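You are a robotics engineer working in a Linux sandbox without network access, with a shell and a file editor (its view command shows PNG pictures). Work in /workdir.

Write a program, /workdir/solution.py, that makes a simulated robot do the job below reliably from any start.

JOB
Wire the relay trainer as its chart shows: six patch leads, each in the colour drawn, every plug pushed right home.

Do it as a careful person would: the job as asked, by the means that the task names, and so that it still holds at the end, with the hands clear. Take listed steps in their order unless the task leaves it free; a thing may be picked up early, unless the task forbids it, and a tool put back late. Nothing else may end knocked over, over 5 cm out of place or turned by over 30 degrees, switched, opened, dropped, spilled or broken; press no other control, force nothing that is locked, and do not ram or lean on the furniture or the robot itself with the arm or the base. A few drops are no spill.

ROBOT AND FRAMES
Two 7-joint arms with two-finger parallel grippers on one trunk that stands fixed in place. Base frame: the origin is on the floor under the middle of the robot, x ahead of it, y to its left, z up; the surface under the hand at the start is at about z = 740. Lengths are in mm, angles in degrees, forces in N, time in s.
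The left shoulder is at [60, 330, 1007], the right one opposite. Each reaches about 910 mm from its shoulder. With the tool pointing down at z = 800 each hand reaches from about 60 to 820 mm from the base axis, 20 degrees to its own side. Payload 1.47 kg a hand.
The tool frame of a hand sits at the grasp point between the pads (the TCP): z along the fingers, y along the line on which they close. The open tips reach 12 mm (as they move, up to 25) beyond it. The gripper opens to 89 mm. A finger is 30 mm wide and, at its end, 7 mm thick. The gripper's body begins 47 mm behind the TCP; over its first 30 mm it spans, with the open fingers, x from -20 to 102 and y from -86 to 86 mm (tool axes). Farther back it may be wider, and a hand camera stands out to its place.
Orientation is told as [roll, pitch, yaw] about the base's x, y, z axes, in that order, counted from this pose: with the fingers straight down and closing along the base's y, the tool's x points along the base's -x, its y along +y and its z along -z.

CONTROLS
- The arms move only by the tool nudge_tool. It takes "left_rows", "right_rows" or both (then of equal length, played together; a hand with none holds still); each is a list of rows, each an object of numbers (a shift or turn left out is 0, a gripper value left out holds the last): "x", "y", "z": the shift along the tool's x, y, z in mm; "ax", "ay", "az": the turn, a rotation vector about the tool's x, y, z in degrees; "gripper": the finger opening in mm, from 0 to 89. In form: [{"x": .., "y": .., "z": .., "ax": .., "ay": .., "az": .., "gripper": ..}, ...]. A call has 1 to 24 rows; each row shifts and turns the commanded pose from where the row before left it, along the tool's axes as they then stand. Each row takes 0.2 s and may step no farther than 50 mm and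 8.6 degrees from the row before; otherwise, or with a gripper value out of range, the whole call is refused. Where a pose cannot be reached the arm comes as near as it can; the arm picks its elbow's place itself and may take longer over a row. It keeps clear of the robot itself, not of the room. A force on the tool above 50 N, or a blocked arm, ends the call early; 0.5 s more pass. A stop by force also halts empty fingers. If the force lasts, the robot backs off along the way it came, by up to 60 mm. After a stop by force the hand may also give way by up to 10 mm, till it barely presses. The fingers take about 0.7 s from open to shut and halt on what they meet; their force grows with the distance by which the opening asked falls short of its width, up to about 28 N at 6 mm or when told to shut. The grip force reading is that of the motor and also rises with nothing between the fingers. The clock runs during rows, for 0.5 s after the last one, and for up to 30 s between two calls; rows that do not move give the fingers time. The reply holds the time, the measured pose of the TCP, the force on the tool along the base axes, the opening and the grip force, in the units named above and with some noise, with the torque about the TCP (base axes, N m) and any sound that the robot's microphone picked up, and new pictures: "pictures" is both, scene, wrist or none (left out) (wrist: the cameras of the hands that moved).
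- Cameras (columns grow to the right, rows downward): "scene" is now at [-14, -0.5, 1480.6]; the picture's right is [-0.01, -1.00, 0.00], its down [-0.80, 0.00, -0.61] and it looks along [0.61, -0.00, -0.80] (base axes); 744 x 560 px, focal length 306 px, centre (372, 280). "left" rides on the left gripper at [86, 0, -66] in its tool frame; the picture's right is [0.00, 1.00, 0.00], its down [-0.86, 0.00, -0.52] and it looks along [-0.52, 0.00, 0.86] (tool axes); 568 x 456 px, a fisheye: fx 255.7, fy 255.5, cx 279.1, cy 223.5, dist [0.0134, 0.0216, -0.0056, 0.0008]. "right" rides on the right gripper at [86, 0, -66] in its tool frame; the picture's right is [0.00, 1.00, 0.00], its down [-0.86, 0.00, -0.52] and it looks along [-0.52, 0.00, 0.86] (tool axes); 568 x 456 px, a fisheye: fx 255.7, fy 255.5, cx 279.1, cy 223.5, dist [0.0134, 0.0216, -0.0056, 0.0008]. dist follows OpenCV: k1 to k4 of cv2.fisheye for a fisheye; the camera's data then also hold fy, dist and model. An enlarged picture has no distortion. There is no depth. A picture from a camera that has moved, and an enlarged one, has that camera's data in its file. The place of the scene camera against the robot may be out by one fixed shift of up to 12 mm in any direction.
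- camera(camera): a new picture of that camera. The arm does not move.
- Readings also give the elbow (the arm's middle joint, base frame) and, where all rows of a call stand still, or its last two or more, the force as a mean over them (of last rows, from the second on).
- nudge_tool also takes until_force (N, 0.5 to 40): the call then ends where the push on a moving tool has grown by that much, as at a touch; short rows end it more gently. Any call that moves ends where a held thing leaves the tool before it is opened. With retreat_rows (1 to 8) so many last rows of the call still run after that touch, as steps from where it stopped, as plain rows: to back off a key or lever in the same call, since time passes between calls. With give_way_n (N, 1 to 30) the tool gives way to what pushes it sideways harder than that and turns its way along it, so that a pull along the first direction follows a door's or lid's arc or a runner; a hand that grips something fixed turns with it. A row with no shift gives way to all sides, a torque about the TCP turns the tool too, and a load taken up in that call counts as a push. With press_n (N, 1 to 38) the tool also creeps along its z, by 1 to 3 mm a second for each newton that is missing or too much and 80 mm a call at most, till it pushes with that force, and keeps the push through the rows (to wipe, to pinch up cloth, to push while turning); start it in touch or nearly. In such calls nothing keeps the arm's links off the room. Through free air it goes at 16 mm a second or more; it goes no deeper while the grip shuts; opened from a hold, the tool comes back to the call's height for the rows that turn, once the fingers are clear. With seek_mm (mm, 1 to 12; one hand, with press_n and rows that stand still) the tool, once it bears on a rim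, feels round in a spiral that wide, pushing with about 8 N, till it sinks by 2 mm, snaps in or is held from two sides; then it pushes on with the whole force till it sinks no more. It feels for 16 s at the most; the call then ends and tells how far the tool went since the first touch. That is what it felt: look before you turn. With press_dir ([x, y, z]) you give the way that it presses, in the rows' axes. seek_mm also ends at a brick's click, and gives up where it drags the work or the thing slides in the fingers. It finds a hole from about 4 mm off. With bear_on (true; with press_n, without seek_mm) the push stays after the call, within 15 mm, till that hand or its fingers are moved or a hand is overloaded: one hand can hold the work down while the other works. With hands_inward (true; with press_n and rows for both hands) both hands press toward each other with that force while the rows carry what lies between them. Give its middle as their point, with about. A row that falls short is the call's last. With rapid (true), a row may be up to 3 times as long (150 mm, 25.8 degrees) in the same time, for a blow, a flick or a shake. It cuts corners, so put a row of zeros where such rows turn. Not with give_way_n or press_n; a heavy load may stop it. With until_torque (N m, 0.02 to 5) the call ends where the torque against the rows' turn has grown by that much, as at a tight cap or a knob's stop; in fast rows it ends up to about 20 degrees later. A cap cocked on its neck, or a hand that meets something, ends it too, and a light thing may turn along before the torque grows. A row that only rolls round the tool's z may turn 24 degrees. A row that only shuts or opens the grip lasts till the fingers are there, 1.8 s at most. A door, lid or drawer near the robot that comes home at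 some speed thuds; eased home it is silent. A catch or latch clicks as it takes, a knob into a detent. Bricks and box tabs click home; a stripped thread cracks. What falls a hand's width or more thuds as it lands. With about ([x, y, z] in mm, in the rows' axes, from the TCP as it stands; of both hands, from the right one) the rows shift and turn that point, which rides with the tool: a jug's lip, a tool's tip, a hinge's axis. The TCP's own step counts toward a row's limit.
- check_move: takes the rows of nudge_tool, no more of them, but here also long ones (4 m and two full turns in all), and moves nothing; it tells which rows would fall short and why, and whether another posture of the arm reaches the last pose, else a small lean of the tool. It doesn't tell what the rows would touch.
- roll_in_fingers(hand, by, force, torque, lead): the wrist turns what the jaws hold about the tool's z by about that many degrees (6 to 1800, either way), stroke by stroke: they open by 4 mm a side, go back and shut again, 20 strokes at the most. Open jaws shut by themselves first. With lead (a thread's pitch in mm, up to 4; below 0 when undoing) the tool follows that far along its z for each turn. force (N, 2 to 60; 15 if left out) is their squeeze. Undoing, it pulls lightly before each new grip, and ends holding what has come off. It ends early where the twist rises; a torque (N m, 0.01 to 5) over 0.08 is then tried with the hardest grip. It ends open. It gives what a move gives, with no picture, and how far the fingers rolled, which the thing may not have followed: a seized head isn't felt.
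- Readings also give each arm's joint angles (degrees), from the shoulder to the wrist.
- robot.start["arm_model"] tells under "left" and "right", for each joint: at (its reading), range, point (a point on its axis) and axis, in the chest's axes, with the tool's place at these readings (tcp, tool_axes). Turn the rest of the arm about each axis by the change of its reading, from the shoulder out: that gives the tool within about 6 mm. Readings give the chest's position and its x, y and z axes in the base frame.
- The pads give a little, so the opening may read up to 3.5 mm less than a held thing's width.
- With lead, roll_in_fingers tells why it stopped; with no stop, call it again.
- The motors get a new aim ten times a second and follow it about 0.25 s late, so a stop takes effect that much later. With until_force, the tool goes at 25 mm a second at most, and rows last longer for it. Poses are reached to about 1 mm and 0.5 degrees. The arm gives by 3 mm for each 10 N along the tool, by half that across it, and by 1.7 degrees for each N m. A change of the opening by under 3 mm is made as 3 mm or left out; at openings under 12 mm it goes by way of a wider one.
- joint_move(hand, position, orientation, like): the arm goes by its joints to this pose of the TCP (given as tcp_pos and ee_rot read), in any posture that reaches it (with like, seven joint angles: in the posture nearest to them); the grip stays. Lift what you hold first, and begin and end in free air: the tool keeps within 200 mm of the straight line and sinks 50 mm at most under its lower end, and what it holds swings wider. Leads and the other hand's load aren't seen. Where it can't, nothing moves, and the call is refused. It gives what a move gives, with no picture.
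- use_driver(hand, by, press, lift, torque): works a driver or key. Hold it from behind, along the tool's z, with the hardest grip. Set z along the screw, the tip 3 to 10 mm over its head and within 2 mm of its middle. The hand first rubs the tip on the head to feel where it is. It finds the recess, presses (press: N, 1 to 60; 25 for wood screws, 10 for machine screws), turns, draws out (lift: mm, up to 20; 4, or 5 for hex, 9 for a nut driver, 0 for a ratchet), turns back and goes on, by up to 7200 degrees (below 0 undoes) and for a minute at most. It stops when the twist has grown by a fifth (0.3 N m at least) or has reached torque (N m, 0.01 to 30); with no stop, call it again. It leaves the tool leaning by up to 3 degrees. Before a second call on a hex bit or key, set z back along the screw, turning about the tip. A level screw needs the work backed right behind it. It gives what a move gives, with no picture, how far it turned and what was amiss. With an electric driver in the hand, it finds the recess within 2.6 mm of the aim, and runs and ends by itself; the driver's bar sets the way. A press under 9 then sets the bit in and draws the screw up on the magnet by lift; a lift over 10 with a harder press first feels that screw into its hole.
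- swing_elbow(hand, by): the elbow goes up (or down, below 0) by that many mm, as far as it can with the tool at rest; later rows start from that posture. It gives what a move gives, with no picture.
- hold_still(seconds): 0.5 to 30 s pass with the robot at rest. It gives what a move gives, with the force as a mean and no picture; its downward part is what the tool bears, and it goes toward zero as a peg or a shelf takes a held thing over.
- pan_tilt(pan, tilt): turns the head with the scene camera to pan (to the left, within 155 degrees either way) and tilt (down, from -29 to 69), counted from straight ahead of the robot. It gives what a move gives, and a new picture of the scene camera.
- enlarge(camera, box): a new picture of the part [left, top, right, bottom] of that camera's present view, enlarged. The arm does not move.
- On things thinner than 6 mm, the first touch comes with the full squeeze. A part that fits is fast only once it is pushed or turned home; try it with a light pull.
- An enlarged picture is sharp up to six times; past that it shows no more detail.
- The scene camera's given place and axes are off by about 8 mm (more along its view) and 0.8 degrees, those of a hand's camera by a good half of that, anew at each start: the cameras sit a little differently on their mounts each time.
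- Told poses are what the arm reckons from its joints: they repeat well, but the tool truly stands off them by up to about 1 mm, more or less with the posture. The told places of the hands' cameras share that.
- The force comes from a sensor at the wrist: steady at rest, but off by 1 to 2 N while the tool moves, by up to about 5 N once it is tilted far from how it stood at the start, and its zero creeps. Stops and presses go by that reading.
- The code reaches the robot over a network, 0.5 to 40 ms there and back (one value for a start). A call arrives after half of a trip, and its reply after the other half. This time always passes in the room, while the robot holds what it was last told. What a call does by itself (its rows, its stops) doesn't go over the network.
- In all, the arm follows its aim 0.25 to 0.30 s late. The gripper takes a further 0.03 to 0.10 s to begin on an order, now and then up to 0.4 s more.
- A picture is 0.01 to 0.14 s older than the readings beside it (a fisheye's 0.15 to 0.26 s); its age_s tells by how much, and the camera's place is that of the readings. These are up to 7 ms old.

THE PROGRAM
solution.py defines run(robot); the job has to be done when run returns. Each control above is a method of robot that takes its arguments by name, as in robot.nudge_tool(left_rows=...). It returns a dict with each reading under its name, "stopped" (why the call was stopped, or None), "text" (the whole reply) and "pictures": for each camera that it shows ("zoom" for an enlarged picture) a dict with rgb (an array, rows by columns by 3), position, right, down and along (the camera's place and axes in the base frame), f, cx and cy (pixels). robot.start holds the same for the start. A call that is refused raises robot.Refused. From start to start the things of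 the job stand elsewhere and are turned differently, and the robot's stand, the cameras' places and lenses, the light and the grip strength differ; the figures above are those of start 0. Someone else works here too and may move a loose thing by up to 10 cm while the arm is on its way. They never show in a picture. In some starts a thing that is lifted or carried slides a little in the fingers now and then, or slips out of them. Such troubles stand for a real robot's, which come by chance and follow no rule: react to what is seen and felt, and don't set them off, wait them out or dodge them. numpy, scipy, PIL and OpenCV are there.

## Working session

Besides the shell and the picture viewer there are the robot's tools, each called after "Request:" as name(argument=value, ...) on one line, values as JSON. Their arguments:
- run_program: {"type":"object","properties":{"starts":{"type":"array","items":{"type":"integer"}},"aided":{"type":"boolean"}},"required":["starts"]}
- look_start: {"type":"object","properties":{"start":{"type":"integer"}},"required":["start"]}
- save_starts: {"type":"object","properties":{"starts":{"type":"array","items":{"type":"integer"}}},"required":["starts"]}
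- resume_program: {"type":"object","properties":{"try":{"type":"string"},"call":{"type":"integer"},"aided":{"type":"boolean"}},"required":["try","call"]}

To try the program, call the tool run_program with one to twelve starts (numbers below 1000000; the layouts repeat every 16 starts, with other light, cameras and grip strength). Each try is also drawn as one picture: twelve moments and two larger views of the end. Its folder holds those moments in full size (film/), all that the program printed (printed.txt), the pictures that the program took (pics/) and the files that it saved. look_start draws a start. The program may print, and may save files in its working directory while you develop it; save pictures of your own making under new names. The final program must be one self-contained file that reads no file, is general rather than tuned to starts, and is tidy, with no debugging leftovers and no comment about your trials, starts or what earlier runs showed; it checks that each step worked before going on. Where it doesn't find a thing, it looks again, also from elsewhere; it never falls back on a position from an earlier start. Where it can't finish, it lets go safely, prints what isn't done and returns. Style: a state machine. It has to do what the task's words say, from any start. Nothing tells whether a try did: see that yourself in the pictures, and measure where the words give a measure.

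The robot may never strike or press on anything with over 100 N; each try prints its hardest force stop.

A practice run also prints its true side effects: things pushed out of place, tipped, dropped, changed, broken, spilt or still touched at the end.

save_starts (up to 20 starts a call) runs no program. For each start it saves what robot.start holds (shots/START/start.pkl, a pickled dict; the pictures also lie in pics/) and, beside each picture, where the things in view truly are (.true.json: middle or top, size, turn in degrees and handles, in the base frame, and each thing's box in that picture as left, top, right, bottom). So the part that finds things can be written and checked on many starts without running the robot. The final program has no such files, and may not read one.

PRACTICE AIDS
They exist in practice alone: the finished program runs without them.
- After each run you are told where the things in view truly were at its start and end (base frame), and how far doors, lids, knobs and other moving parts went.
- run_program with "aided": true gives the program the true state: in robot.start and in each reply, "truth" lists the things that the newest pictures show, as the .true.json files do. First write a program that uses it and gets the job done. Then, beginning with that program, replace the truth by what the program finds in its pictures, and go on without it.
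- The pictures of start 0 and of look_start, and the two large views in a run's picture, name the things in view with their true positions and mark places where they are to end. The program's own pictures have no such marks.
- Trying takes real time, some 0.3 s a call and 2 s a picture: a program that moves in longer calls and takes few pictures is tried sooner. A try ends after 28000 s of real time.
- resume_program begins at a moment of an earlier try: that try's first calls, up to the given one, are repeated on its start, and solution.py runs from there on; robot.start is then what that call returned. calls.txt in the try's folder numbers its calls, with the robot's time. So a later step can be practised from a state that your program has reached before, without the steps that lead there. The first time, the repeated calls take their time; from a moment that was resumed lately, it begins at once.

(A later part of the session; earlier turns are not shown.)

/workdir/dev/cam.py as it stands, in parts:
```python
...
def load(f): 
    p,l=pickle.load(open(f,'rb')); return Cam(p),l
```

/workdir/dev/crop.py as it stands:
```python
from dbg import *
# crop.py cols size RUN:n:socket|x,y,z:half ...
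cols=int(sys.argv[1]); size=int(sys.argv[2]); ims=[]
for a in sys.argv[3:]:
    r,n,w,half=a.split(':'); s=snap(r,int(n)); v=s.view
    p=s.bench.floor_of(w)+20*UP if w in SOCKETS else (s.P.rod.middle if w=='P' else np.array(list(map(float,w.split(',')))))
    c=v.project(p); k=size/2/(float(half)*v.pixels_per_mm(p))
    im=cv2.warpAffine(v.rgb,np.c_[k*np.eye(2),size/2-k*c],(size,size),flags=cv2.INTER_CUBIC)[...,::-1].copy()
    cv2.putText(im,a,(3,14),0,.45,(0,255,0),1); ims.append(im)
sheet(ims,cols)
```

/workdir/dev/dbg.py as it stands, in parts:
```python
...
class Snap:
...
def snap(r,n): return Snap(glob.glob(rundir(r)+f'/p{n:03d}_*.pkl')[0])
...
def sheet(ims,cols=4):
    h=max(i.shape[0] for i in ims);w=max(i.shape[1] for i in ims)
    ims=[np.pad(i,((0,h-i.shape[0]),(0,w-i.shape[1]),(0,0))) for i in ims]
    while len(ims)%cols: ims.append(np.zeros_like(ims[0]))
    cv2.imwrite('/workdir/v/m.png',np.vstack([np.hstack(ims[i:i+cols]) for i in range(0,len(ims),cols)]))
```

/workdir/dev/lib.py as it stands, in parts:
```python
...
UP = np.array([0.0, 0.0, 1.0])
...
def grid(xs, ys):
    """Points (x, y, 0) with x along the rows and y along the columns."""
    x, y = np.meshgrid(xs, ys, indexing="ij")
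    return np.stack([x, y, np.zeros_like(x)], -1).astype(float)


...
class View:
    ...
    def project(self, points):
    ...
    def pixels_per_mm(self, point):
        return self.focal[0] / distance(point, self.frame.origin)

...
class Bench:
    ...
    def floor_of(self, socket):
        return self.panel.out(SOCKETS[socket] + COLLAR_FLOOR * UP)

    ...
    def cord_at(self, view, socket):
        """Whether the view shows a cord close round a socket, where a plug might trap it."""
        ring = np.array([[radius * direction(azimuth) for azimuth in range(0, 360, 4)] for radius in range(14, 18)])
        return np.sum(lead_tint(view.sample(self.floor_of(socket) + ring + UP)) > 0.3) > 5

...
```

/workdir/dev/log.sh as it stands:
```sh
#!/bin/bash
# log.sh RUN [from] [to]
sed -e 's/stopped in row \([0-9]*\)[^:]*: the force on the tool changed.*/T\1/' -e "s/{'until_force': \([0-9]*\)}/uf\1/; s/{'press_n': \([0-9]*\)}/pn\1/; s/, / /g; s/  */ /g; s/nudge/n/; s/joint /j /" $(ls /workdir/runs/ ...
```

```bash
cd /workdir; cat dev/src/6_plan.py
```

```text
# ---------------------------------------------------------------- the bench, and plans on it

@dataclass(eq=False)
class Plug:
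    colour: str
    rod: Rod
    mate: "Plug" = None
    socket: str = None
    home: bool = False
    disturbed: bool = False  # it may have moved since it was last seen
    put_off: int = 0


@dataclass(frozen=True)
class Style:
    """A way to pinch a lying plug with a corner of the pads. The hand leans over its camera's side,
    which is the cord's unless flipped, rolls round the plug and is skewed against it."""
    lean: float
    roll: float = 0
    skew: float = 0
    flip: bool = False

    @property
    def fit_to_plug_in(self):
        return not self.flip and 18 <= self.lean <= 28 and abs(self.roll) <= 6 and abs(self.skew) <= 30

    @property
    def opening(self):
        return 22 + 0.45 * abs(self.skew)

    @property
    def sweep(self):
        """The fingers' outline as they close."""
        return np.concatenate([finger_points(opening) for opening in np.linspace(13, self.opening, 3)])

    @property
    def cost(self):
        if self.fit_to_plug_in:
            return abs(self.lean - 20) / 6 + abs(self.roll) / 3 + abs(self.skew) / 12
        return 14 + abs(self.lean) / 20 + abs(self.roll) / 4 + abs(self.skew) / 15


STYLES = [Style(*values) for values in itertools.chain(
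    itertools.product((20, 26), (0, -6, 6), (0, -15, 15, -30, 30)),
    itertools.product((0, -12, 12, -24, 32, -36), (0, -8, 8, -15, 15), (0, -20, 20, -40, 40), (False, True)))]
CORD_STYLES = [Style(*values) for values in itertools.product((0, 12, -15, -30), (0, -15, 15, -30, 30),
                                                              (0, -30, 30), (False, True))]
# In the tool's frame: a plug that is pinched by its body, and one whose shoulder the fingers bear on.
USUAL_HOLD = Rod(np.array([-31.5, 0, 35]), direction(180, 20))
PUSHING_HOLD = Rod(FINGER_EDGE + SHOULDER * USUAL_HOLD.axis, USUAL_HOLD.axis)


@dataclass
class Pinch:
    """A style applied to a plug: the tool's pose, the way in, and how the plug will be held.
    Applied to a cord, the real plug lies `overhang` ahead of the held one."""
    style: Style
    pose: Frame
    inwards: np.ndarray
    depth: float
    held: Rod
    overhang: float = 0.0

    @property
    def deep_enough(self):
        return self.depth > (4.2 if self.style.fit_to_plug_in else 1.5)

    @property
    def ready(self):
        return self.pose.shifted(-19 * self.inwards)

    @property
    def hover(self):
        return self.ready.shifted(65 * UP)


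def make_pinch(rod, style, relief):
    ahead = -rod.axis if style.flip else rod.axis
    above = unit(UP - ahead * ahead[2])
    upright = (turn(above * style.skew) @ turn(ahead * style.roll)
               @ np.c_[-ahead, np.cross(above, ahead), -above])
    axes, inwards = upright @ turn([0, -style.lean, 0]), upright[:, 2]
    side, slope = (1 if style.lean >= 0 else -1), np.tan(np.radians(max(abs(style.lean), 1)))
    overlap = min(15, BODY_RADIUS * (1 / slope - slope) / 2)
    pivot = rod.middle - side * (14.5 - overlap) * ahead
    corner = pivot + side * overlap * upright[:, 0] + BODY_RADIUS * inwards
    pose = Frame(corner - axes @ [15 * side, 0, 25], axes)
    blocked = max(0, -relief.gap(pose.out(style.sweep)).min()) / max(-inwards[2], 0.3)
    pose = pose.shifted(-blocked * inwards)
    turned = turn(above * style.skew)
    aligned = Rod(pivot + turned @ (rod.tip - pivot), turned @ rod.axis)
    return Pinch(style, pose, inwards, BODY_RADIUS - blocked, aligned.into(pose))


def plumb_pose(held, heading, tip):
    """The tool's pose, pointing to that azimuth, at which the held plug hangs plumb with its tip there."""
    axes = tool_axes(heading, 70)
    axes = Rotation.align_vectors([-UP], [axes @ held.axis])[0].as_matrix() @ axes
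    return Frame(tip - axes @ held.tip, axes)


def way_out(pose):
    """Poses by which open fingers leave a standing plug: backwards, from under its cord."""
    lifted = pose.shifted(10 * UP)
    back = lifted.shifted(-90 * pose.axes[:, 2])
    return [lifted, back, back.shifted(40 * UP)]


def lying_pose(held, rod):
    """The tool's pose at which the held plug lies about as the rod does, with the fingers no lower."""
    lean = np.clip(np.degrees(np.arctan(held.axis[2] / -held.axis[0])), -40, 28)
    axes = tool_axes(0, -lean)
    axes = turn(UP * (azimuth_of(rod.axis) - azimuth_of(axes @ held.axis))) @ axes
    pose = Frame(rod.middle - axes @ held.middle, axes)
    lowest = pose.out(np.concatenate([finger_points(13), held.rings(PROFILE[1:10])]))[:, 2].min()
    return pose.shifted((rod.middle[2] - BODY_RADIUS - lowest) * UP)


def under_the_hand(heading, way):
    """A cost for a cord that leaves a socket this way while the fingers point to that azimuth."""
    return max(45 - abs((azimuth_of(way) - heading) % 360 - 180), 0) / 12


class Bench:
    """What is known of the things on the table."""

    def __init__(self):
        self.panel = None
        self.chart = None
        self.plugs = []

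    @property
    def table(self):
        return NOMINAL_TABLE if self.panel is None else self.panel.origin[2] + TABLE_LEVEL

    def floor_of(self, socket):
        return self.panel.out(SOCKETS[socket] + COLLAR_FLOOR * UP)

    def seated(self, socket):
        return Rod(self.floor_of(socket) - PIN_END * UP, -UP)

    def filled(self):
        return [plug.socket for plug in self.plugs if plug.socket]

    def loose(self, colour=None):
        return [plug for plug in self.plugs if not plug.socket and colour in (None, plug.colour)]

    def other_leads(self, plug):
        """Points along the other loose plugs and the cords behind them."""
        return np.reshape([other.rod.at(np.arange(0.0, 230, 5)) for other in self.loose()
                           if other not in (plug, plug.mate)], (-1, 3))

    def crossed(self, plug):
        """Whether another lead lies across the cord behind the plug, and would be lifted with it."""
        return np.any(distance(plug.rod.at(np.arange(TAIL, 190, 5))[:, None], self.other_leads(plug)) < 15)

    def block(self, block):
        return self.panel.out(box_points(block[0:2], block[2:4], (PANEL_LEVEL, block[4]), 20))

    def chart_slices(self):
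        """The chart's stand as upright blocks, each with its top."""
        for low, high in itertools.pairwise(range(-200, 121, 20)):
            face = self.chart.out([[low, -200, 0], [low, 200, 0]])
            yield (np.concatenate([face, face + 200 * direction(self.chart.yaw)]),
                   self.chart.out([high, 0, 0])[2])

    def relief(self, margin, arcs=False, without=()):
        """Heights of things widened by the margin, and with `arcs` of the cords over the sockets."""
        relief = Relief(self.table)
        if self.panel is not None:
            for block in TRAINER_BLOCKS:
                relief.add(self.block(block), self.panel.origin[2] + block[4], margin)
        if self.chart is not None:
            for points, top in self.chart_slices():
                relief.add(points, top, margin + 12)
        for plug in self.plugs:
            if plug in without:
                continue
            if plug.socket:
                for along, radius in [(TAIL + 35, 16)] if arcs else [(SHOULDER, BODY_RADIUS), (TAIL + 5, 3.5)]:
                    top = self.seated(plug.socket).at(along)
                    relief.add(top, top[2], margin + radius)
            else:
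                ends = plug.rod.at(np.array([5, TAIL - 5]))
                relief.add(ends, ends[:, 2].max() + BODY_RADIUS, margin + BODY_RADIUS - 2)
        return relief

    def not_leads(self, view):
        """A mask of the picture's coloured things that are no loose leads."""
        things = [self.block(block) for block in TRAINER_BLOCKS[3:]]
        things += [Rod(self.floor_of(name), UP).rings([(0, 11.5)]) for name in ("+1", "+2", "-1", "-2")]
        things += [self.seated(name).rings([(PIN_END, 10), (SHOULDER + 6, 10)]) for name in self.filled()]
        things += [self.chart.out(grid(np.arange(x, x + 41, 20), np.arange(y, y + 51, 25)).reshape(-1, 3))
                   for x in range(-195, 60, 40) for y in range(-200, 200, 50)]
        mask = np.zeros(view.rgb.shape[:2], np.uint8)
        for points in things:
            if view.frame.into(points)[:, 2].min() > 5:
                pixels = np.clip(view.project(points), -5000, 5000).astype(np.int32)
                cv2.fillConvexPoly(mask, cv2.convexHull(pixels), 1)
        return mask

    def table_grid(self, view, middle, reach):
        """Points 1 mm apart at the height of a lying plug, and where the view shows them freely."""
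        points = grid(span(reach[0], 1.0), span(reach[1], 1.0)) + [*middle[:2], self.table + BODY_RADIUS]
        return points, view.shows(points) & (view.sample(points, self.not_leads(view)) == 0)

    def sight_plugs(self, view, colour, middle, reach):
        """The loose plugs of a colour that the view shows round a place, taken to lie flat."""
        rods = []
        for rod in spot_plugs(view, colour, *self.table_grid(view, middle, reach)):
            eye, level = view.frame.origin, self.panel.origin[2] + PANEL_LEVEL + BODY_RADIUS
            on_panel = eye + (rod.middle - eye) * (level - eye[2]) / (rod.middle[2] - eye[2])
            if np.all(np.abs(self.panel.into(on_panel)[:2]) < [110, 180]):
                rod = Rod.around(on_panel, rod.axis)
            rods += make_out_plugs(view, colour, rod)
        return distinct(rods)

    def cord_at(self, view, socket):
        """Whether the view shows a cord close round a socket, where a plug might trap it."""
        ring = np.array([[radius * direction(azimuth) for azimuth in range(0, 360, 4)] for radius in range(14, 18)])
        return np.sum(lead_tint(view.sample(self.floor_of(socket) + ring + UP)) > 0.3) > 5

    def clearance(self, hand, relief, margin, held=None, anchor=None, leash=np.inf):
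        """A test of postures: the arm and what it holds keep off the relief, and the held plug's
        tail stays within `leash` of the anchor."""
        points = np.concatenate([finger_points(40), hand_points(40)]
                                + ([held.at(np.arange(0.0, 60, 10))] if held else []))

        def allowed(joints):
            positions, axes, _, _ = hand.arm.forward(joints)
            good = relief.gap(carried_along(positions, axes, points)).min(1) > margin
            if anchor is not None:
                good &= distance(positions + axes @ held.at(TAIL), anchor) < leash
            return good & (hand.arm.link_gap(joints, relief) > margin)
        return allowed

    def pinches(self, hand, plug, rod, styles):
        """The ways in which this hand can pinch a plug lying there, as (cost, pinch, joints at hover)."""
        tight, wide = (self.relief(margin, without=[plug]) for margin in (1.5, 8))
        options = []
        for style in styles:
            pinch = make_pinch(rod, style, tight)
            body = pinch.pose.out(hand_points(style.opening))
            if pinch.deep_enough and tight.gap(body).min() > 4:
                snug = min(wide.gap(body).min() - 8, wide.gap(pinch.pose.out(finger_points(style.opening))).min() + 4)
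                options.append((style.cost + 2.5 * (snug < 0), pinch))
        if not options:
            return []
        joints, index = hand.arm.postures([pinch.pose for _, pinch in options], hand.joints)
        if not len(index):
            return []
        hovers = [options[i][1].hover for i in index]
        raised, reached = hand.arm.solve(np.array([pose.origin for pose in hovers]),
                                         np.array([pose.axes for pose in hovers]), joints, rounds=10)
        good = reached & (hand.arm.link_gap(joints, wide) > 10) & (np.abs(raised - joints).max(1) < 45)
        costs = hand.arm.strain(joints) + trip(hand.joints, raised)
        return sorted(((options[i][0] + cost, options[i][1], hover)
                       for i, cost, hover in zip(index[good], costs[good], raised[good])),
                      key=lambda option: option[0])

    def approaches(self, hand, plug, held, socket, trailing=None):
        """The ways in which this hand can put the held plug into the socket, as (cost, heading, joints).
        The back row is cheaper, so that it is filled while the front row is free. The hand had better
        not lie over a cord that is `trailing` from there to a place."""
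        tight, wide = (self.relief(margin, arcs=margin > 5, without=[plug]) for margin in (2, 6))
        points = np.concatenate([hand_points(24), finger_points(24) + [3, 0, 0]])
        options = []
        for heading in self.panel.yaw + np.arange(-60, 61, 5):
            pose = plumb_pose(held, heading, self.seated(socket).tip + 2 * UP)
            if tight.gap(pose.out(points)).min() > 0:
                cost = (abs(heading - self.panel.yaw) / 30 + min(100 * np.mean(wide.gap(pose.out(points)) < 0), 3)
                        - SOCKETS[socket][0] / 15)
                if trailing is not None:
                    cost += under_the_hand(heading, trailing - pose.origin)
                options.append((cost, heading, pose))
        if not options:
            return []
        joints, index = hand.arm.postures([pose for *_, pose in options], hand.joints)
        if not len(index):
            return []
        good = hand.arm.link_gap(joints, wide) > 5
        costs = hand.arm.strain(joints) + trip(hand.joints, joints)
        return sorted(((options[i][0] + cost, options[i][1], posture)
                       for i, cost, posture in zip(index[good], costs[good], joints[good])),
                      key=lambda option: option[0])

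    def lookouts(self, point, aside):
        """Poses from which the hand camera, `aside` of a point, has it in the free half of its picture."""
        poses = []
        for height, side in itertools.product((250, 310), range(0, 360, 45)):
            axes = tool_axes(side, 17 - np.degrees(np.arctan(aside @ direction(side) / height)))
            poses.append(Frame(np.r_[(point + aside)[:2], self.table + height] - axes @ HAND_CAMERA, axes))
        return poses

    def room_round(self, point):
        """How far a point is from the trainer's walls."""
        return np.linalg.norm(np.maximum(np.abs(self.panel.into(point)[:2]) - [110, 180], 0))

    def landings(self, hand, plug, socket, heading):
        """Places in front of the trainer for the mate of a plug that goes into the socket, as (cost, rod)."""
        floor, others = self.floor_of(socket), self.other_leads(plug)
        options = []
        for reach, bearing in lattice(range(200, 301, 20), range(100, 261, 10)):
            way = direction(self.panel.yaw + bearing)
            rod = Rod(np.r_[(floor + reach * way)[:2], self.table + BODY_RADIUS], way)
            room = distance(others, rod.middle).min(initial=self.room_round(rod.middle))
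            beyond = [(120 - room) / 15, (NEAREST_PLACE - rod.middle[0]) / 8, (abs(rod.tip[1]) - 380) / 40,
                      (distance(rod.tip[:2], hand.arm.pivots[0, :2]) - 540) / 25, (abs(bearing - 180) - 50) / 30]
            options.append((np.maximum(beyond, 0).sum() + abs(reach - 260) / 100 + under_the_hand(heading, way), rod))
        return options

    def hoist_way(self, start, goal):
        """Where a lead that is lifted at `start` should hang on its way round the trainer to the goal.
        For each point of the way there are choices, the best first."""
        x, y, _ = self.panel.into(start)
        if x < -170:
            way = [[[min(x, -200), y, 0]]]
        else:
            y = np.sign(y) * np.clip(abs(y), 290, 380)
            way = [[[along, y, 0] for along in np.arange(min(x, 100), -200, -60)], [[-190, np.sign(y) * 270, 0]]]
        return [self.panel.out(choices) for choices in way] + [[goal]]

    def hanging_poses(self, places, camera_sides):
        """Poses of the tool at which the held lead hangs free over one of the places."""
        return [Frame(np.r_[(place - HANG_AHEAD * direction(side))[:2], self.table + HANG_HEIGHT], tool_axes(side, 15))
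                for place in places for side in camera_sides]

    def resting_places(self, plug, socket, now):
        """Open places for a plug, the best first. Its cord, coming from the socket, would turn
        it with the pin pointing away."""
        goal, crowded = self.floor_of(socket), self.relief(25, arcs=True, without=[plug])
        options = []
        for x, y, azimuth in lattice(range(-280, 81, 30), range(-360, 361, 30), range(0, 360, 30)):
            rod = Rod.around(self.panel.out([x, y, TABLE_LEVEL + BODY_RADIUS]), direction(azimuth))
            if (rod.middle[0] > NEAREST_PLACE and distance(rod.at(TAIL), goal) < SLACK_SPAN
                    and crowded.gap(rod.at(np.arange(-5.0, 90, 10))).min() > 0):
                options.append((distance(rod.middle, now.middle) / 200 + (1 - rod.axis @ now.axis) / 2
                                + 1 - rod.axis @ unit((rod.middle - goal) * [1, 1, 0])
                                + max(0, 150 - self.room_round(rod.middle)) / 40
                                + max(0, rod.middle[0] - 680) / 25, rod))
        return [rod for _, rod in sorted(options, key=lambda option: option[0])]
```

```bash
cd /workdir; dev/log.sh 023_start52 | grep -n -E '#59[0-9]|#60[0-9]|#61[0-9]|#62[0-9]|^> ' | tail -90; ls runs/023_start52 | tail -30
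```

```text
419:> reach_plug ('yellow' 'X1' 'mid[ 715. -338.9 746.4] az92 el0')
424:> pinch_plug ('yellow' 'X1' 'mid[ 715.6 -338.6 746.4] az93 el-0')
432:> hoist 
441:> carry 
444:> aim 
448:> start_plug 
454:> seat_plug 
468:> choose 
469:> find_plug ('yellow' '14' 'mid[ 406.4 -145.8 746.4] az160 el0')
472:> reach_plug ('yellow' '14' 'mid[ 420.9 -119.5 746.4] az168 el0')
476:> pinch_plug ('yellow' '14' 'mid[ 416.8 -118.8 746.4] az163 el-0')
484:> carry 
488:> aim 
492:> start_plug 
498:> seat_plug 
512:> choose 
513:> reach_plug ('blue' '-1' 'mid[731.9 192.3 746.4] az-71 el-0')
519:> pinch_plug ('blue' '-1' 'mid[731.8 190.2 746.4] az-72 el-0')
527:> hoist 
537:> carry 
542:> aim 
546:> start_plug 
561:> seat_plug 
575:> choose 
576:> find_plug ('blue' 'A2' 'mid[367.6 187.5 746.4] az140 el0')
580:> reach_plug ('blue' 'A2' 'mid[399.2 191.3 746.4] az145 el0')
586:> pinch_plug ('blue' 'A2' 'mid[399.4 190.9 746.4] az146 el-0')
594:> carry 
599:> aim 
603:> start_plug 
609:> seat_plug 
623:> choose 
624:> reach_plug ('blue' '-2' 'mid[ 424.2 -333.4 746.4] az105 el0')
629:> pinch_plug ('blue' '-2' 'mid[ 424.5 -333.2 746.4] az105 el-0')
637:> hoist 
644:> carry 
648:> aim 
652:> start_plug 
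659:> seat_plug 
673:> choose 
674:> find_plug ('blue' '-2' 'mid[ 400.8 -135. 746.4] az150 el0')
678:> reach_plug ('blue' '-2' 'mid[411. -99.1 746.4] az161 el0')
682:> pinch_plug ('blue' '-2' 'mid[407.2 -98.2 746.4] az156 el-0')
688: #590 n r t1017 [415.7 -102.1 839.3] F[0.2 0.1 -0.2] w12.8 
690:> carry 
691: #591 j r t1018 [472.5 -80.1 929.1] F[0.2 -0.1 -0.1] w12.8 [30 -10 0 149 -5 7 35] 1 
692: #592 j r t1020 [500.5 -68.8 943.9] F[0.1 0.2 0.0] w12.8 [25 -2 4 154 -3 -23 21] 5 
693: #593 j r t1021 [529.9 -57.5 909.5] F[0.2 0.1 0.1] w12.8 [37 24 -2 149 11 -63 0] 0 
694:> aim 
698:> start_plug 
699: #598 n r t1028 [526.0 -13.5 834.2] F[0.1 0.1 0.3] w12.8 d-6.9 
700: #599 n r t1030 [526.2 -13.7 825.1] F[0.4 0.1 0.7] w12.8 d2.0 uf3 T7
701: #600 n r t1031 [540.0 -7.9 834.3] F[0.0 0.4 0.6] w12.8 d-8.7 
702: #601 n r t1037 [540.8 -24.0 827.8] F[-0.3 0.3 0.2] w12.8 d-2.4 uf4 
703: #602 n r t1040 [540.5 -6.3 826.9] F[0.1 0.1 0.4] w12.8 d-1.3 uf4 
704: #603 n r t1040 [541.0 -7.7 829.6] F[-0.1 0.3 0.3] w12.8 d-4.0 
705: #604 n r t1042 [540.8 -7.7 824.2] F[-0.1 0.2 0.7] w12.8 d1.3 uf3 T6
706: #605 n r t1044 [538.9 -7.6 819.6] F[-1.6 0.5 7.0] w12.8 d5.9 pn9 
707: #606 n r t1046 [538.4 -7.8 813.2] F[-1.5 0.2 14.3] w12.8 d12.2 pn15 
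708:> seat_plug 
709: #607 n r t1048 [538.3 -7.8 813.2] F[0.0 0.1 0.8] w23.6 
710: #608 n r t1049 [546.2 -4.6 839.0] F[0.4 -0.1 0.3] w23.6 
711: #609 n r t1050 [547.5 -2.6 847.0] F[0.0 -0.4 0.5] w23.6 
712: #610 n r t1051 [547.6 -2.4 847.1] F[0.3 0.1 0.3] w5.5 
713: #611 n r t1052 [548.6 -2.2 847.1] F[-0.9 -0.8 11.9] w5.5 pn12 
714: #612 n r t1054 [550.5 -1.5 845.7] F[0.3 -0.3 21.8] w5.5 pn22 
715: #613 n r t1056 [549.9 -1.7 838.4] F[-2.2 -1.6 28.4] w6.0 pn30 
716: #614 n r t1058 [549.5 -1.8 836.6] F[-0.8 -0.8 38.1] w6.0 pn38 ['heard: snap'] 
717: #615 n r t1059 [548.6 -2.6 837.6] F[2.1 1.1 16.5] w6.0 pn16 
718: #616 n r t1061 [548.4 -2.6 837.8] F[2.5 1.7 2.4] w6.0 pn2 
719: #617 n r t1063 [548.4 -3.6 836.9] F[0.2 0.3 0.5] w24.0 
720: #618 n r t1066 [469.1 -39.5 910.5] F[0.0 0.1 0.6] w24.0 
722:> choose 
723:> inspect 
724: #619 j r t1068 [424.3 -320.0 954.9] F[0.4 -0.3 0.1] w24.0 [-1 -43 5 172 11 14 -19] 1 
725: #620 j r t1071 [380.1 -599.0 999.8] F[0.1 -0.2 -0.1] w24.0 [-39 -11 -1 124 0 67 -40] 1 
738:> return_to_plug 
739: #623 j r t1074 [423.9 -314.9 959.5] F[0.2 -0.2 0.2] w24.0 [0 -43 3 170 15 18 -21] 0 
740: #624 j r t1077 [467.6 -30.7 918.8] F[0.4 -0.2 0.2] w24.0 [52 20 1 152 35 -64 -5] 0 
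741: #627 n r t1084 [547.5 -2.0 848.0] F[0.4 -0.3 0.3] w24.0 uf8 
742:> seat_plug 
743: #628 n r t1085 [547.2 -1.9 848.4] F[0.3 -0.1 0.3] w24.0 
744: #629 n r t1086 [547.3 -2.5 843.6] F[0.3 0.2 0.3] w24.0 
759:> choose 
760:> inspect 
775:> return_to_plug 
779:> seat_plug 
796:> choose 
797:> inspect 
812:> finish 
p428_aim.pkl
p450_reach_plug.pkl
p453_pinch_plug.pkl
p468_aim.pkl
p470_aim.pkl
p500_find_plug.pkl
p505_reach_plug.pkl
p508_pinch_plug.pkl
p518_aim.pkl
p520_aim.pkl
p541_reach_plug.pkl
p544_pinch_plug.pkl
p556_aim.pkl
p558_aim.pkl
p580_find_plug.pkl
p583_reach_plug.pkl
p586_pinch_plug.pkl
p595_aim.pkl
p597_aim.pkl
p621_inspect.pkl
p622_inspect.pkl
p626_return_to_plug.pkl
p645_inspect.pkl
p646_inspect.pkl
p650_return_to_plug.pkl
p669_inspect.pkl
p670_inspect.pkl
pics
printed.txt
solution.py
```

```bash
cd /workdir/dev; python3 crop.py 3 500 023_start52:595:-2:60 023_start52:622:-2:70 023_start52:626:-2:60 023_start52:650:-2:60 023_start52:670:-2:70 023_start52:595:-2:140; ./log.sh 023_start52 694 760
```

```text
> aim 
 measure_held_plug mid[-5.1 -0.2 22. ] az180 el19 share 0.85
 held [-33. -0.2 31.8] [-0.944 0.002 0.331] now mid[546.9 -49.5 897. ] az-162 el-89 target [557.3 0.8 785.4]
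 truth [576.0 -115.0 799.0] 0 est-truth [-29.1 65.5 98. ]
> start_plug 
 #598 n r t1028 [526.0 -13.5 834.2] F[0.1 0.1 0.3] w12.8 d-6.9 
 #599 n r t1030 [526.2 -13.7 825.1] F[0.4 0.1 0.7] w12.8 d2.0 uf3 T7
 #600 n r t1031 [540.0 -7.9 834.3] F[0.0 0.4 0.6] w12.8 d-8.7 
 #601 n r t1037 [540.8 -24.0 827.8] F[-0.3 0.3 0.2] w12.8 d-2.4 uf4 
 #602 n r t1040 [540.5 -6.3 826.9] F[0.1 0.1 0.4] w12.8 d-1.3 uf4 
 #603 n r t1040 [541.0 -7.7 829.6] F[-0.1 0.3 0.3] w12.8 d-4.0 
 #604 n r t1042 [540.8 -7.7 824.2] F[-0.1 0.2 0.7] w12.8 d1.3 uf3 T6
 #605 n r t1044 [538.9 -7.6 819.6] F[-1.6 0.5 7.0] w12.8 d5.9 pn9 
 #606 n r t1046 [538.4 -7.8 813.2] F[-1.5 0.2 14.3] w12.8 d12.2 pn15 
> seat_plug 
 #607 n r t1048 [538.3 -7.8 813.2] F[0.0 0.1 0.8] w23.6 
 #608 n r t1049 [546.2 -4.6 839.0] F[0.4 -0.1 0.3] w23.6 
 #609 n r t1050 [547.5 -2.6 847.0] F[0.0 -0.4 0.5] w23.6 
 #610 n r t1051 [547.6 -2.4 847.1] F[0.3 0.1 0.3] w5.5 
 #611 n r t1052 [548.6 -2.2 847.1] F[-0.9 -0.8 11.9] w5.5 pn12 
 #612 n r t1054 [550.5 -1.5 845.7] F[0.3 -0.3 21.8] w5.5 pn22 
 #613 n r t1056 [549.9 -1.7 838.4] F[-2.2 -1.6 28.4] w6.0 pn30 
 #614 n r t1058 [549.5 -1.8 836.6] F[-0.8 -0.8 38.1] w6.0 pn38 ['heard: snap'] 
 #615 n r t1059 [548.6 -2.6 837.6] F[2.1 1.1 16.5] w6.0 pn16 
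 #616 n r t1061 [548.4 -2.6 837.8] F[2.5 1.7 2.4] w6.0 pn2 
 #617 n r t1063 [548.4 -3.6 836.9] F[0.2 0.3 0.5] w24.0 
 #618 n r t1066 [469.1 -39.5 910.5] F[0.0 0.1 0.6] w24.0 
 home -2 True bias [ 0.6 -0.4 0. ]
> choose 
> inspect 
 #619 j r t1068 [424.3 -320.0 954.9] F[0.4 -0.3 0.1] w24.0 [-1 -43 5 172 11 14 -19] 1 
 #620 j r t1071 [380.1 -599.0 999.8] F[0.1 -0.2 -0.1] w24.0 [-39 -11 -1 124 0 67 -40] 1 
 standing red [609.4 56.2 769.4] [-0.92 1.0]
 standing red [627.4 -47.3 769.4] [-1.21 1.0]
 standing red [617.1 11.9 769.4] [-1.02 1.0]
 standing red [ 644.6 -146.6 769.4] [-1.18 1.0]
 standing yellow [ 637.1 -103.5 769.4] [-0.86 1.0]
 standing yellow [566.3 -57.9 769.4] [-0.88 1.0]
 standing yellow [ 591.1 -200.7 769.4] [-1.09 1.0]
 standing yellow [ 661. -241.3 769.4] [nan 1.0]
 standing blue [548.3 45.6 769.4] [-1.08 1.0]
 standing blue [ 576. -114.1 769.4] [-1.09 1.0]
 standing blue [ 600. -251.9 769.4] [-1.35 1.0]
 standing blue [556. 1.3 769.4] [2.11 1.0]
> return_to_plug 
 #623 j r t1074 [423.9 -314.9 959.5] F[0.2 -0.2 0.2] w24.0 [0 -43 3 170 15 18 -21] 0 
 #624 j r t1077 [467.6 -30.7 918.8] F[0.4 -0.2 0.2] w24.0 [52 20 1 152 35 -64 -5] 0 
 #627 n r t1084 [547.5 -2.0 848.0] F[0.4 -0.3 0.3] w24.0 uf8 
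> seat_plug 
 #628 n r t1085 [547.2 -1.9 848.4] F[0.3 -0.1 0.3] w24.0 
 #629 n r t1086 [547.3 -2.5 843.6] F[0.3 0.2 0.3] w24.0 
 #630 n r t1086 [547.1 -2.0 842.9] F[0.1 0.1 0.6] w24.0 
 #631 n r t1088 [547.1 -1.7 843.0] F[0.2 0.5 0.5] w6.0 
 #632 n r t1090 [547.1 -1.9 842.7] F[0.2 -0.2 11.2] w6.0 pn12 
 #633 n r t1091 [547.0 -2.4 841.7] F[-1.3 -1.0 22.0] w6.0 pn22 
 #634 n r t1093 [546.7 -2.6 838.7] F[-1.1 -0.5 29.7] w6.0 pn30 
 #635 n r t1095 [546.2 -2.4 836.8] F[-0.6 -0.5 36.4] w6.0 pn38 
 #636 n r t1097 [546.4 -2.4 836.9] F[2.9 2.1 24.3] w6.0 pn24 
 #637 n r t1099 [545.8 -2.4 836.5] F[-0.7 -0.2 30.0] w6.0 pn30 
 #638 n r t1101 [545.0 -2.9 835.5] F[0.1 0.4 36.6] w6.0 pn38 
 #639 n r t1103 [544.7 -2.7 835.5] F[2.1 1.4 15.4] w6.0 pn16 
 #640 n r t1104 [544.3 -2.8 837.3] F[0.8 0.6 2.9] w6.0 pn2 
 #641 n r t1106 [543.3 -3.1 835.5] F[0.4 0.2 0.3] w24.0 
 #642 n r t1108 [459.4 -32.9 899.7] F[0.1 0.4 0.2] w24.0 
 home -2 True bias [ 0.6 -0.4 0. ]
> choose 
> inspect 
```

View /workdir/v/m.png

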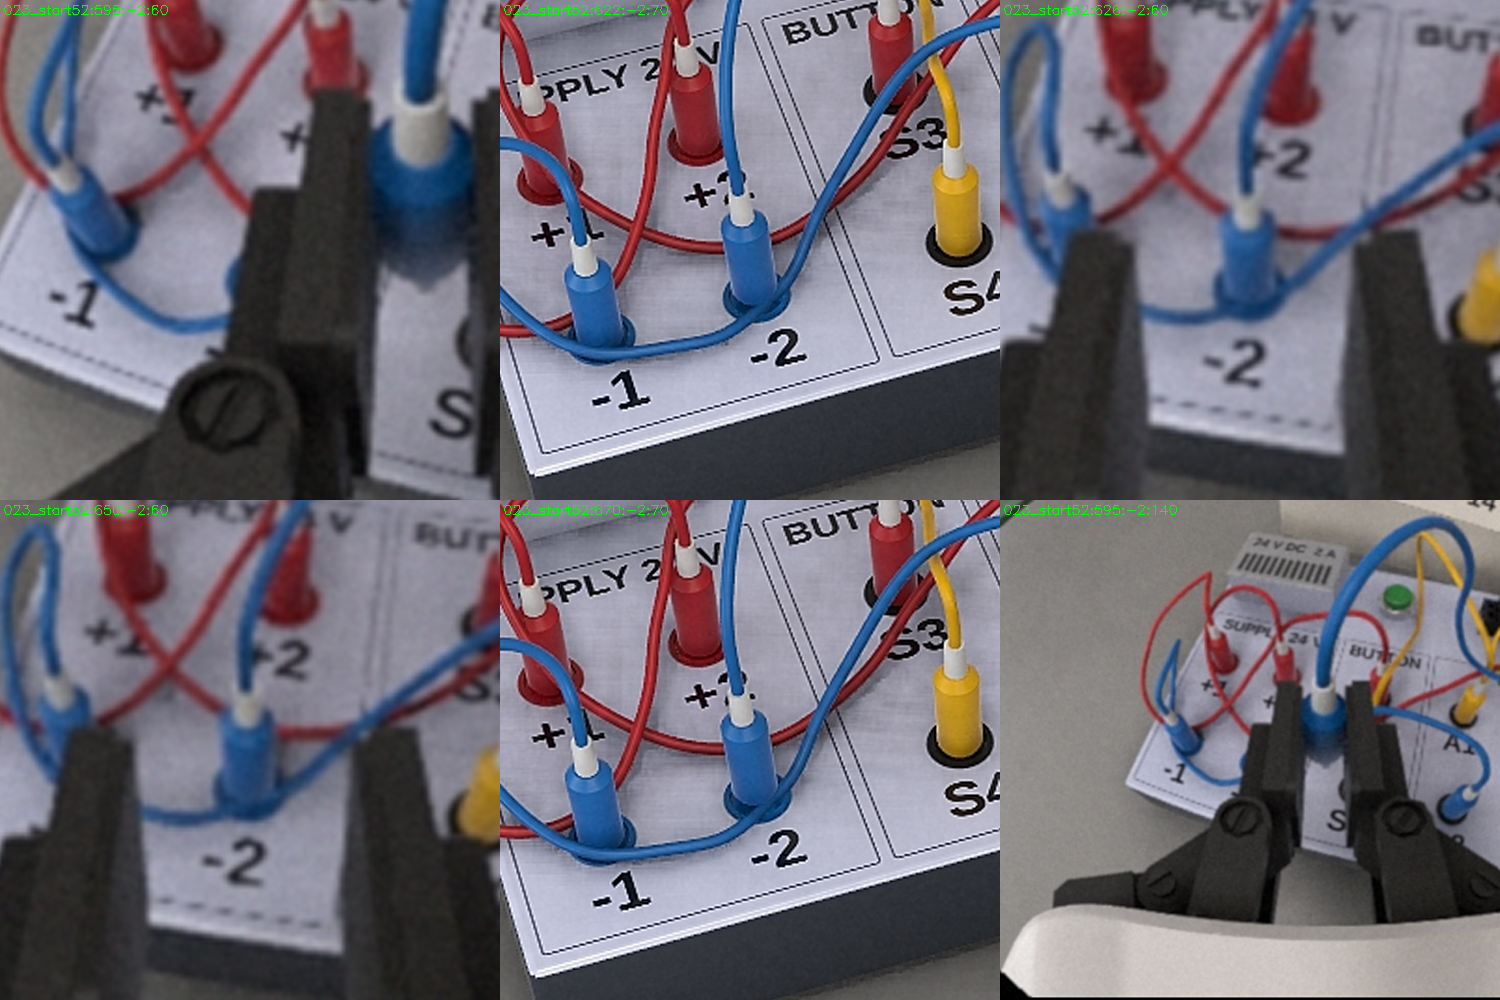

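```bash
cd /workdir/dev; cat dbg.py; cat > e42.py <<'EOF'
from dbg import *
import glob,re,os
out=[]
for d in sorted(glob.glob('/workdir/runs/02[0-3]_*')):
    r=os.path.basename(d)
    fs=sorted(glob.glob(d+'/p*_aim.pkl'))
    order=[]
    for f in fs:
        n=int(re.search(r'p(\d+)_',os.path.basename(f)).group(1))
        raw=pickle.load(open(f,'rb'))
        if raw['call']!='camera': continue
        s=snap(r,n)
        c=s.bench.cord_at(s.view,raw['socket'])
        order.append(raw['socket']+('*' if c else ''))
        if c: out.append(f"{r}:{n}:{raw['socket']}:35")
    print(r,' '.join(order))
open('/workdir/v/cov.txt','w').write(' '.join(out)); print(len(out))
EOF
python3 e42.py
```

```text
import pickle,glob,time,sys,os
from lib import *
np.set_printoptions(precision=2,suppress=True,linewidth=180)
GAINS=pickle.load(open('/workdir/dev/gains.pkl','rb')) if os.path.exists('/workdir/dev/gains.pkl') else {}
RUNS=[f'018_start{k}' for k in range(12)]+[f'020_start{k}' for k in (12,13,14,15,16,17,18,19,24,25,26,27)]
R22=sorted(os.path.basename(d) for d in glob.glob('/workdir/runs/022_start*'))
class Snap:
    def __init__(s,f):
        d=pickle.load(open(f,'rb')); s.__dict__.update(d); s.f=f
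        cam=d['args'].get('camera','scene'); pic=list(d['reply']['pictures'].values())[0]
        s.tool=Frame(*d['poses'][cam]) if cam!='scene' else None
        g=(d.get('gains') or GAINS.get(f.split('/')[-2],{})).get(cam,np.ones(3))
        s.view=View(pic,np.eye(3),d['scene_error'],g) if cam=='scene' else View(pic,s.tool.axes,d['errors'][cam],g)
        s.bench=b=Bench(); b.panel=d['panel'] and Frame(*d['panel']); b.chart=d['chart'] and Frame(*d['chart'])
        b.plugs=[Plug(c,Rod(t,a),socket=k) for c,t,a,k in d['plugs']]
        for i,p in enumerate(b.plugs): p.mate=b.plugs[i^1]
        s.P=None if d['plug'] is None else b.plugs[d['plug']]
        s.H=d['held'] and Rod(*d['held'])
        T=d['reply'].get('truth') or []; s.T=T['things'] if isinstance(T,dict) else T
    def true(s,rod,colour=None):
        T=[t for t in s.T if t['name']==(colour or s.P.colour)+' plug']
        if not T: return None
        t=min(T,key=lambda t:distance(t['centre'],rod.at(29.5))); return rod.at(29.5)-t['centre'],t.get('tilt')
def rundir(r): return sorted(glob.glob(f'/workdir/runs/{r}*'))[0]
def snap(r,n): return Snap(glob.glob(rundir(r)+f'/p{n:03d}_*.pkl')[0])
def snaps(r,state='',call=None):
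    for f in sorted(glob.glob(rundir(r)+f'/p*_{state}*.pkl')):
        s=Snap(f)
        if call is None or s.call==call: yield s
def say(rod): return f'mid{rod.at(29.5)} az{azimuth_of(rod.axis):.1f} el{elevation_of(rod.axis):.1f}'
def overlay(view,rod,held=False,size=420,half=45,text=''):
    c=view.project(rod.middle); k=size/2/(half*view.pixels_per_mm(rod.middle))
    im=cv2.warpAffine(view.rgb,np.c_[k*np.eye(2),size/2-k*c],(size,size),flags=cv2.INTER_CUBIC)[...,::-1].copy()
    for p in (view.project(plug_edges(rod,view.frame.origin,held)[0])-c)*k+size/2: cv2.circle(im,(int(p[0]*8),int(p[1]*8)),8,(0,255,0),-1,cv2.LINE_AA,3)
    cv2.putText(im,text,(3,14),0,.45,(255,255,255),1)
    return im
def sheet(ims,cols=4):
    h=max(i.shape[0] for i in ims);w=max(i.shape[1] for i in ims)
    ims=[np.pad(i,((0,h-i.shape[0]),(0,w-i.shape[1]),(0,0))) for i in ims]
    while len(ims)%cols: ims.append(np.zeros_like(ims[0]))
    cv2.imwrite('/workdir/v/m.png',np.vstack([np.hstack(ims[i:i+cols]) for i in range(0,len(ims),cols)]))
020_start12 +1* S3 11 +2 X1 14 A1* S4 -1* A2* X2 -2*
020_start13 +1* S3 11 +2 X1 14 A1 S4 X2 -2 -1* A2*
020_start14 +1* S3 +2* 11 X1 14 A1 A1 S4 -1 A2 -2 X2
020_start15 +1* S3 11 +2 X1 14 A1 S4 -1* A2 X2 -2
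020_start16 S3 +1 11 +2 X1 14 A1* S4 X2 -2 A2 -1
020_start17 +1* S3 11 +2 X1 14 A1* S4 -1* A2 X2 -2
020_start18 S3 +1 11 +2 X1 14 A1 S4 X2 -2 -1 A2*
020_start19 S3 +1 11 +2 X1 14 A1 S4 -1 A2 X2 -2*
020_start24 +1 S3 11 +2 X1 14 A1 S4 -1* A2 X2 -2*
020_start25 +1 S3 11 +2 A1 S4 -1* A2
020_start26 S3 +1 11 +2 X1 14 A1* S4 X2 -2 -1* A2*
020_start27 +1* S3 +2 11 X1 14 A1 S4 -2 X2 -1* A2*
021_start17 A1*
022_start33 +1 S3 11 +2 A1 S4 X1 14 -1 A2* X2 -2
022_start34 S3 +1 11 +2 A1 S4 X1 14 -1* A2 X2 -2*
022_start35 S3 +1 11 +2 A1 S4 X1 14 -1* A2 X2 -2
022_start36 +1 S3 +2 11 A1 S4 X1 14 -1 A2 X2 -2*
022_start37 +1 S3 +2 11 A1 S4 X1 14 -1* A2 X2 -2
022_start38 +1* S3 11 +2 A1 S4 X1 X1 14 -1* A2 -2 X2
022_start40 +1* S3 11 +2 A1 S4 X1 14 -1* A2 X2 -2*
022_start41 +1* S3 11 +2 A1 S4 X1 14 -1 A2 X2 -2
022_start43 +1 S3 +2 11 A1 A1 S4 X1 14* -1* A2 -2 X2
022_start45 +1* S3 11 +2 A1 S4 X1 14 -1* -1 A2 X2 -2
022_start46 +1* S3 +2 11 A1 S4 X1 14 -1* A2 -2 X2
022_start57 +1* S3 11 +2 A1 S4 X1 14 -1 A2 X2 -2
023_start39 +1* S3 11 +2 A1 S4 X1 14 -1 A2 X2 -2
023_start42 S3 +1 11 11 +2 A1 S4 X1 14 -1 -1 A2 X2 -2*
023_start44 +1 S3 11 +2 A1 S4 X1 14 -1 A2 X2 -2
023_start47 +1 S3 11 +2 A1 S4 X1 14 -1* A2 X2 -2*
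023_start48 S3 +1 11 +2 A1 S4 X1 14* -1* A2 X2 -2
023_start49 +1 S3 11 +2 A1 S4 X1 14 -1 A2 X2 -2*
023_start50 S3 +1 11 +2 A1 S4 X1 14 -1 A2 X2 -2
023_start52 +1 S3 +2 11 A1* S4 X1 14 -1* A2 X2 -2*
023_start54 +1* S3 11 +2 A1 S4 X1 14 -1* A2 -2 X2
023_start55 +1 S3 11 +2* A1 S4 X1 14 -1 A2 X2 -2
023_start56 +1 S3 11 +2 A1 S4 X1 14 -1 A2 X2 -2*
023_start59 +1* S3 +2 11 A1 S4 X1 14* -1 A2 -2* X2
64
```

```bash
cd /workdir/dev; cat > e43.py <<'EOF'
from dbg import *
items=[a for a in open('/workdir/v/cov.txt').read().split()]
ims=[]
for a in items:
    r,n,w,half=a.split(':'); s=snap(r,int(n)); v=s.view
    P=s.bench.floor_of(w)+UP+grid(np.linspace(32,-32,190),np.linspace(32,-32,190))@s.bench.panel.axes.T
    px=v.project(P.reshape(-1,3)).reshape(190,190,2).astype(np.float32)
    im=cv2.remap(v.rgb,px[...,0],px[...,1],cv2.INTER_CUBIC)[...,::-1].copy()
    cv2.circle(im,(95,95),int(14*190/64),(0,255,0),1)
    cv2.putText(im,f'{r[1:3]}_{r[9:]}:{n} {w}',(3,14),0,.5,(0,255,0),1); ims.append(im)
sheet(ims,10)
EOF
python3 e43.py
```

```text
(no output)
```

View /workdir/v/m.png

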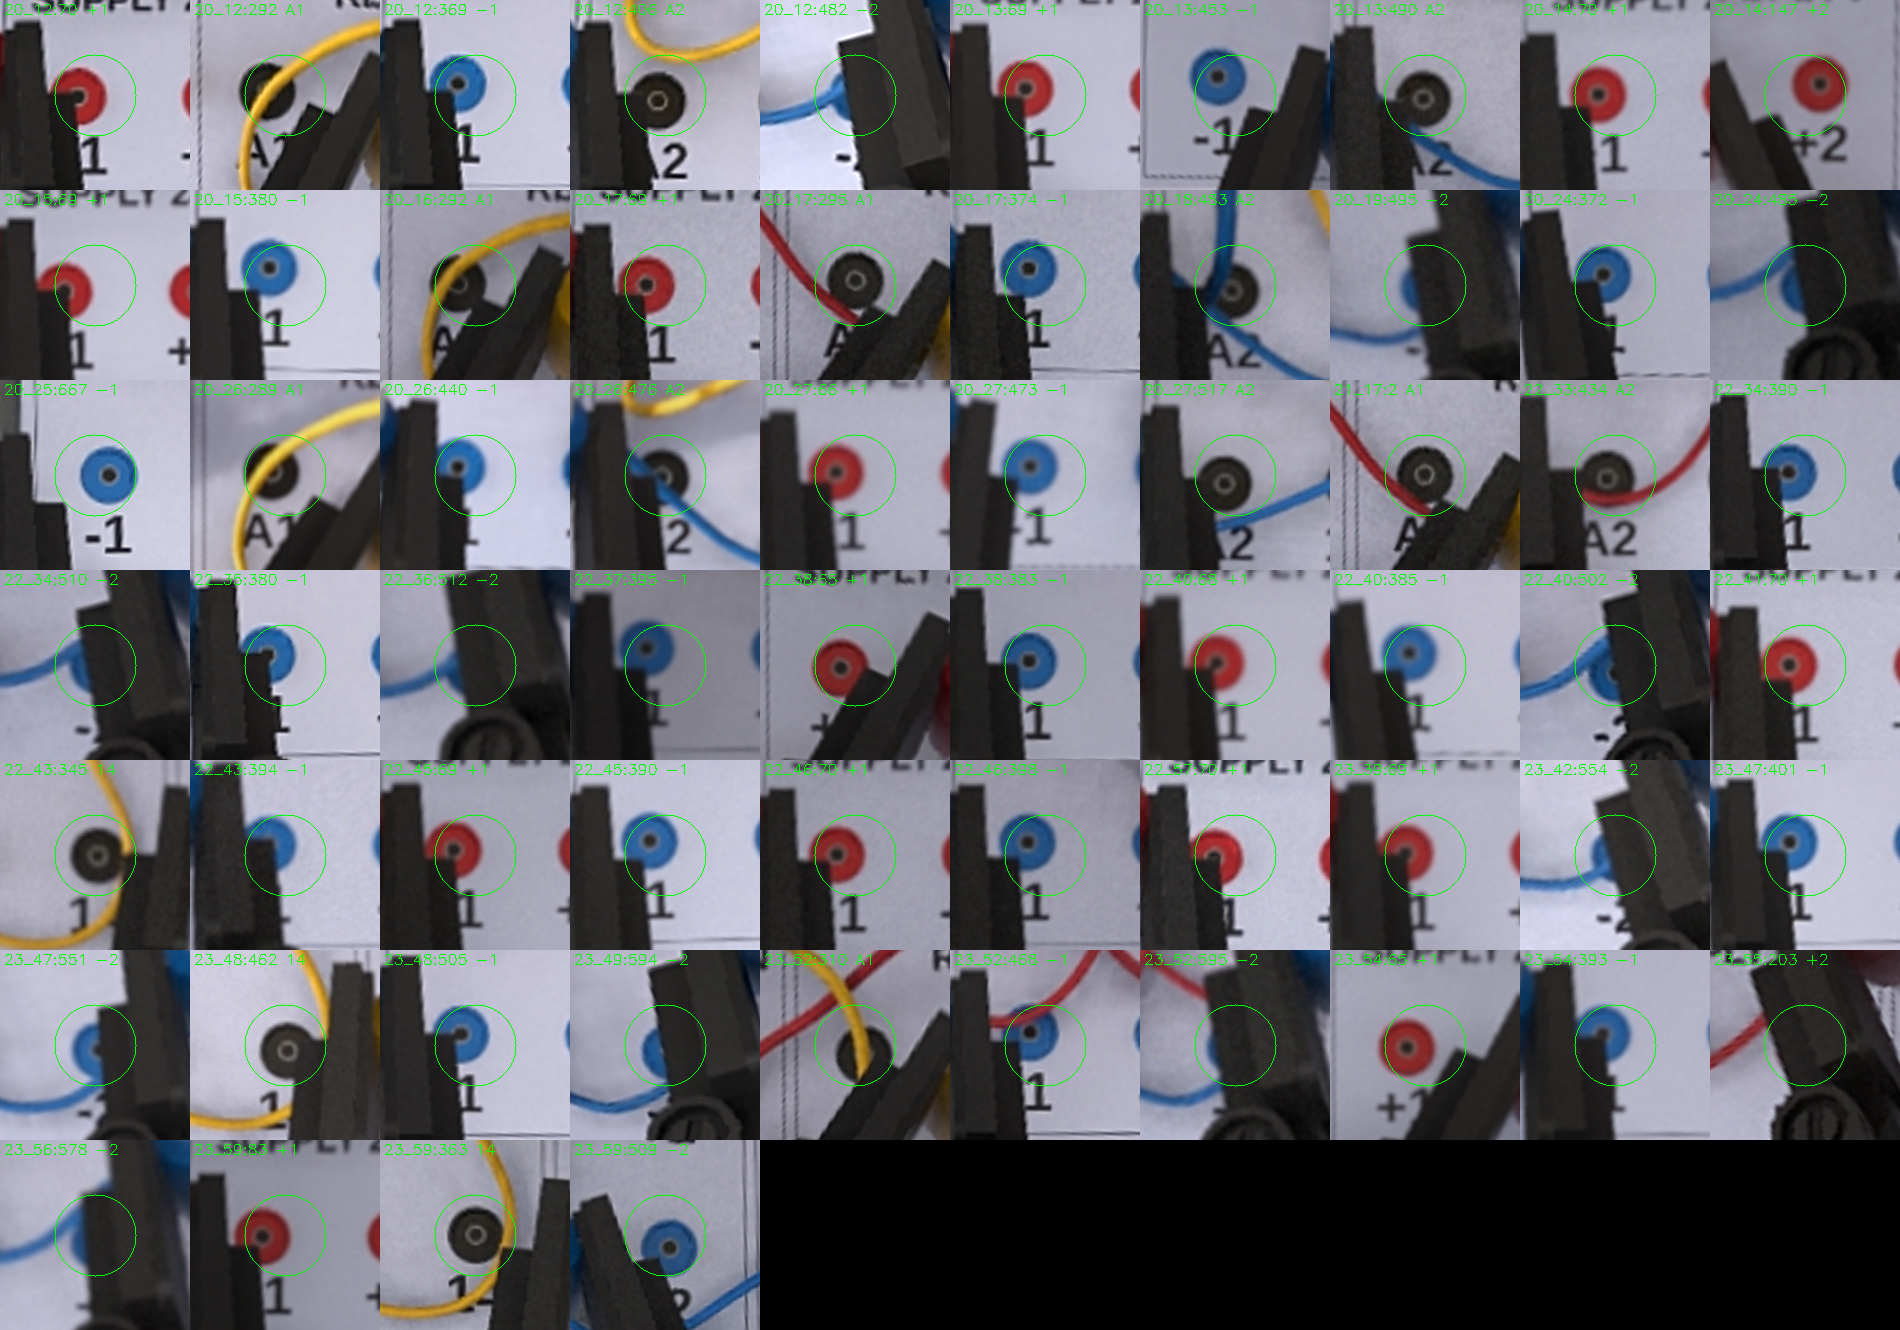

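```bash
cd /workdir/dev; cat > e44.py <<'EOF'
from dbg import *
import re
ims=[]
for d in sorted(glob.glob('/workdir/runs/02[23]_*')):
    r=os.path.basename(d)
    f=sorted(glob.glob(d+'/p*_inspect.pkl'))[-1]
    s=Snap(f); v=s.view
    p=s.bench.panel.out([-50,70,15]); size=320
    c=v.project(p); k=size/2/(150*v.pixels_per_mm(p))
    im=cv2.warpAffine(v.rgb,np.c_[k*np.eye(2),size/2-k*c],(size,size),flags=cv2.INTER_AREA)[...,::-1].copy()
    cv2.putText(im,r,(3,14),0,.5,(0,255,0),1); ims.append(im)
sheet(ims,6)
EOF
python3 e44.py
```

```text
(no output)
```

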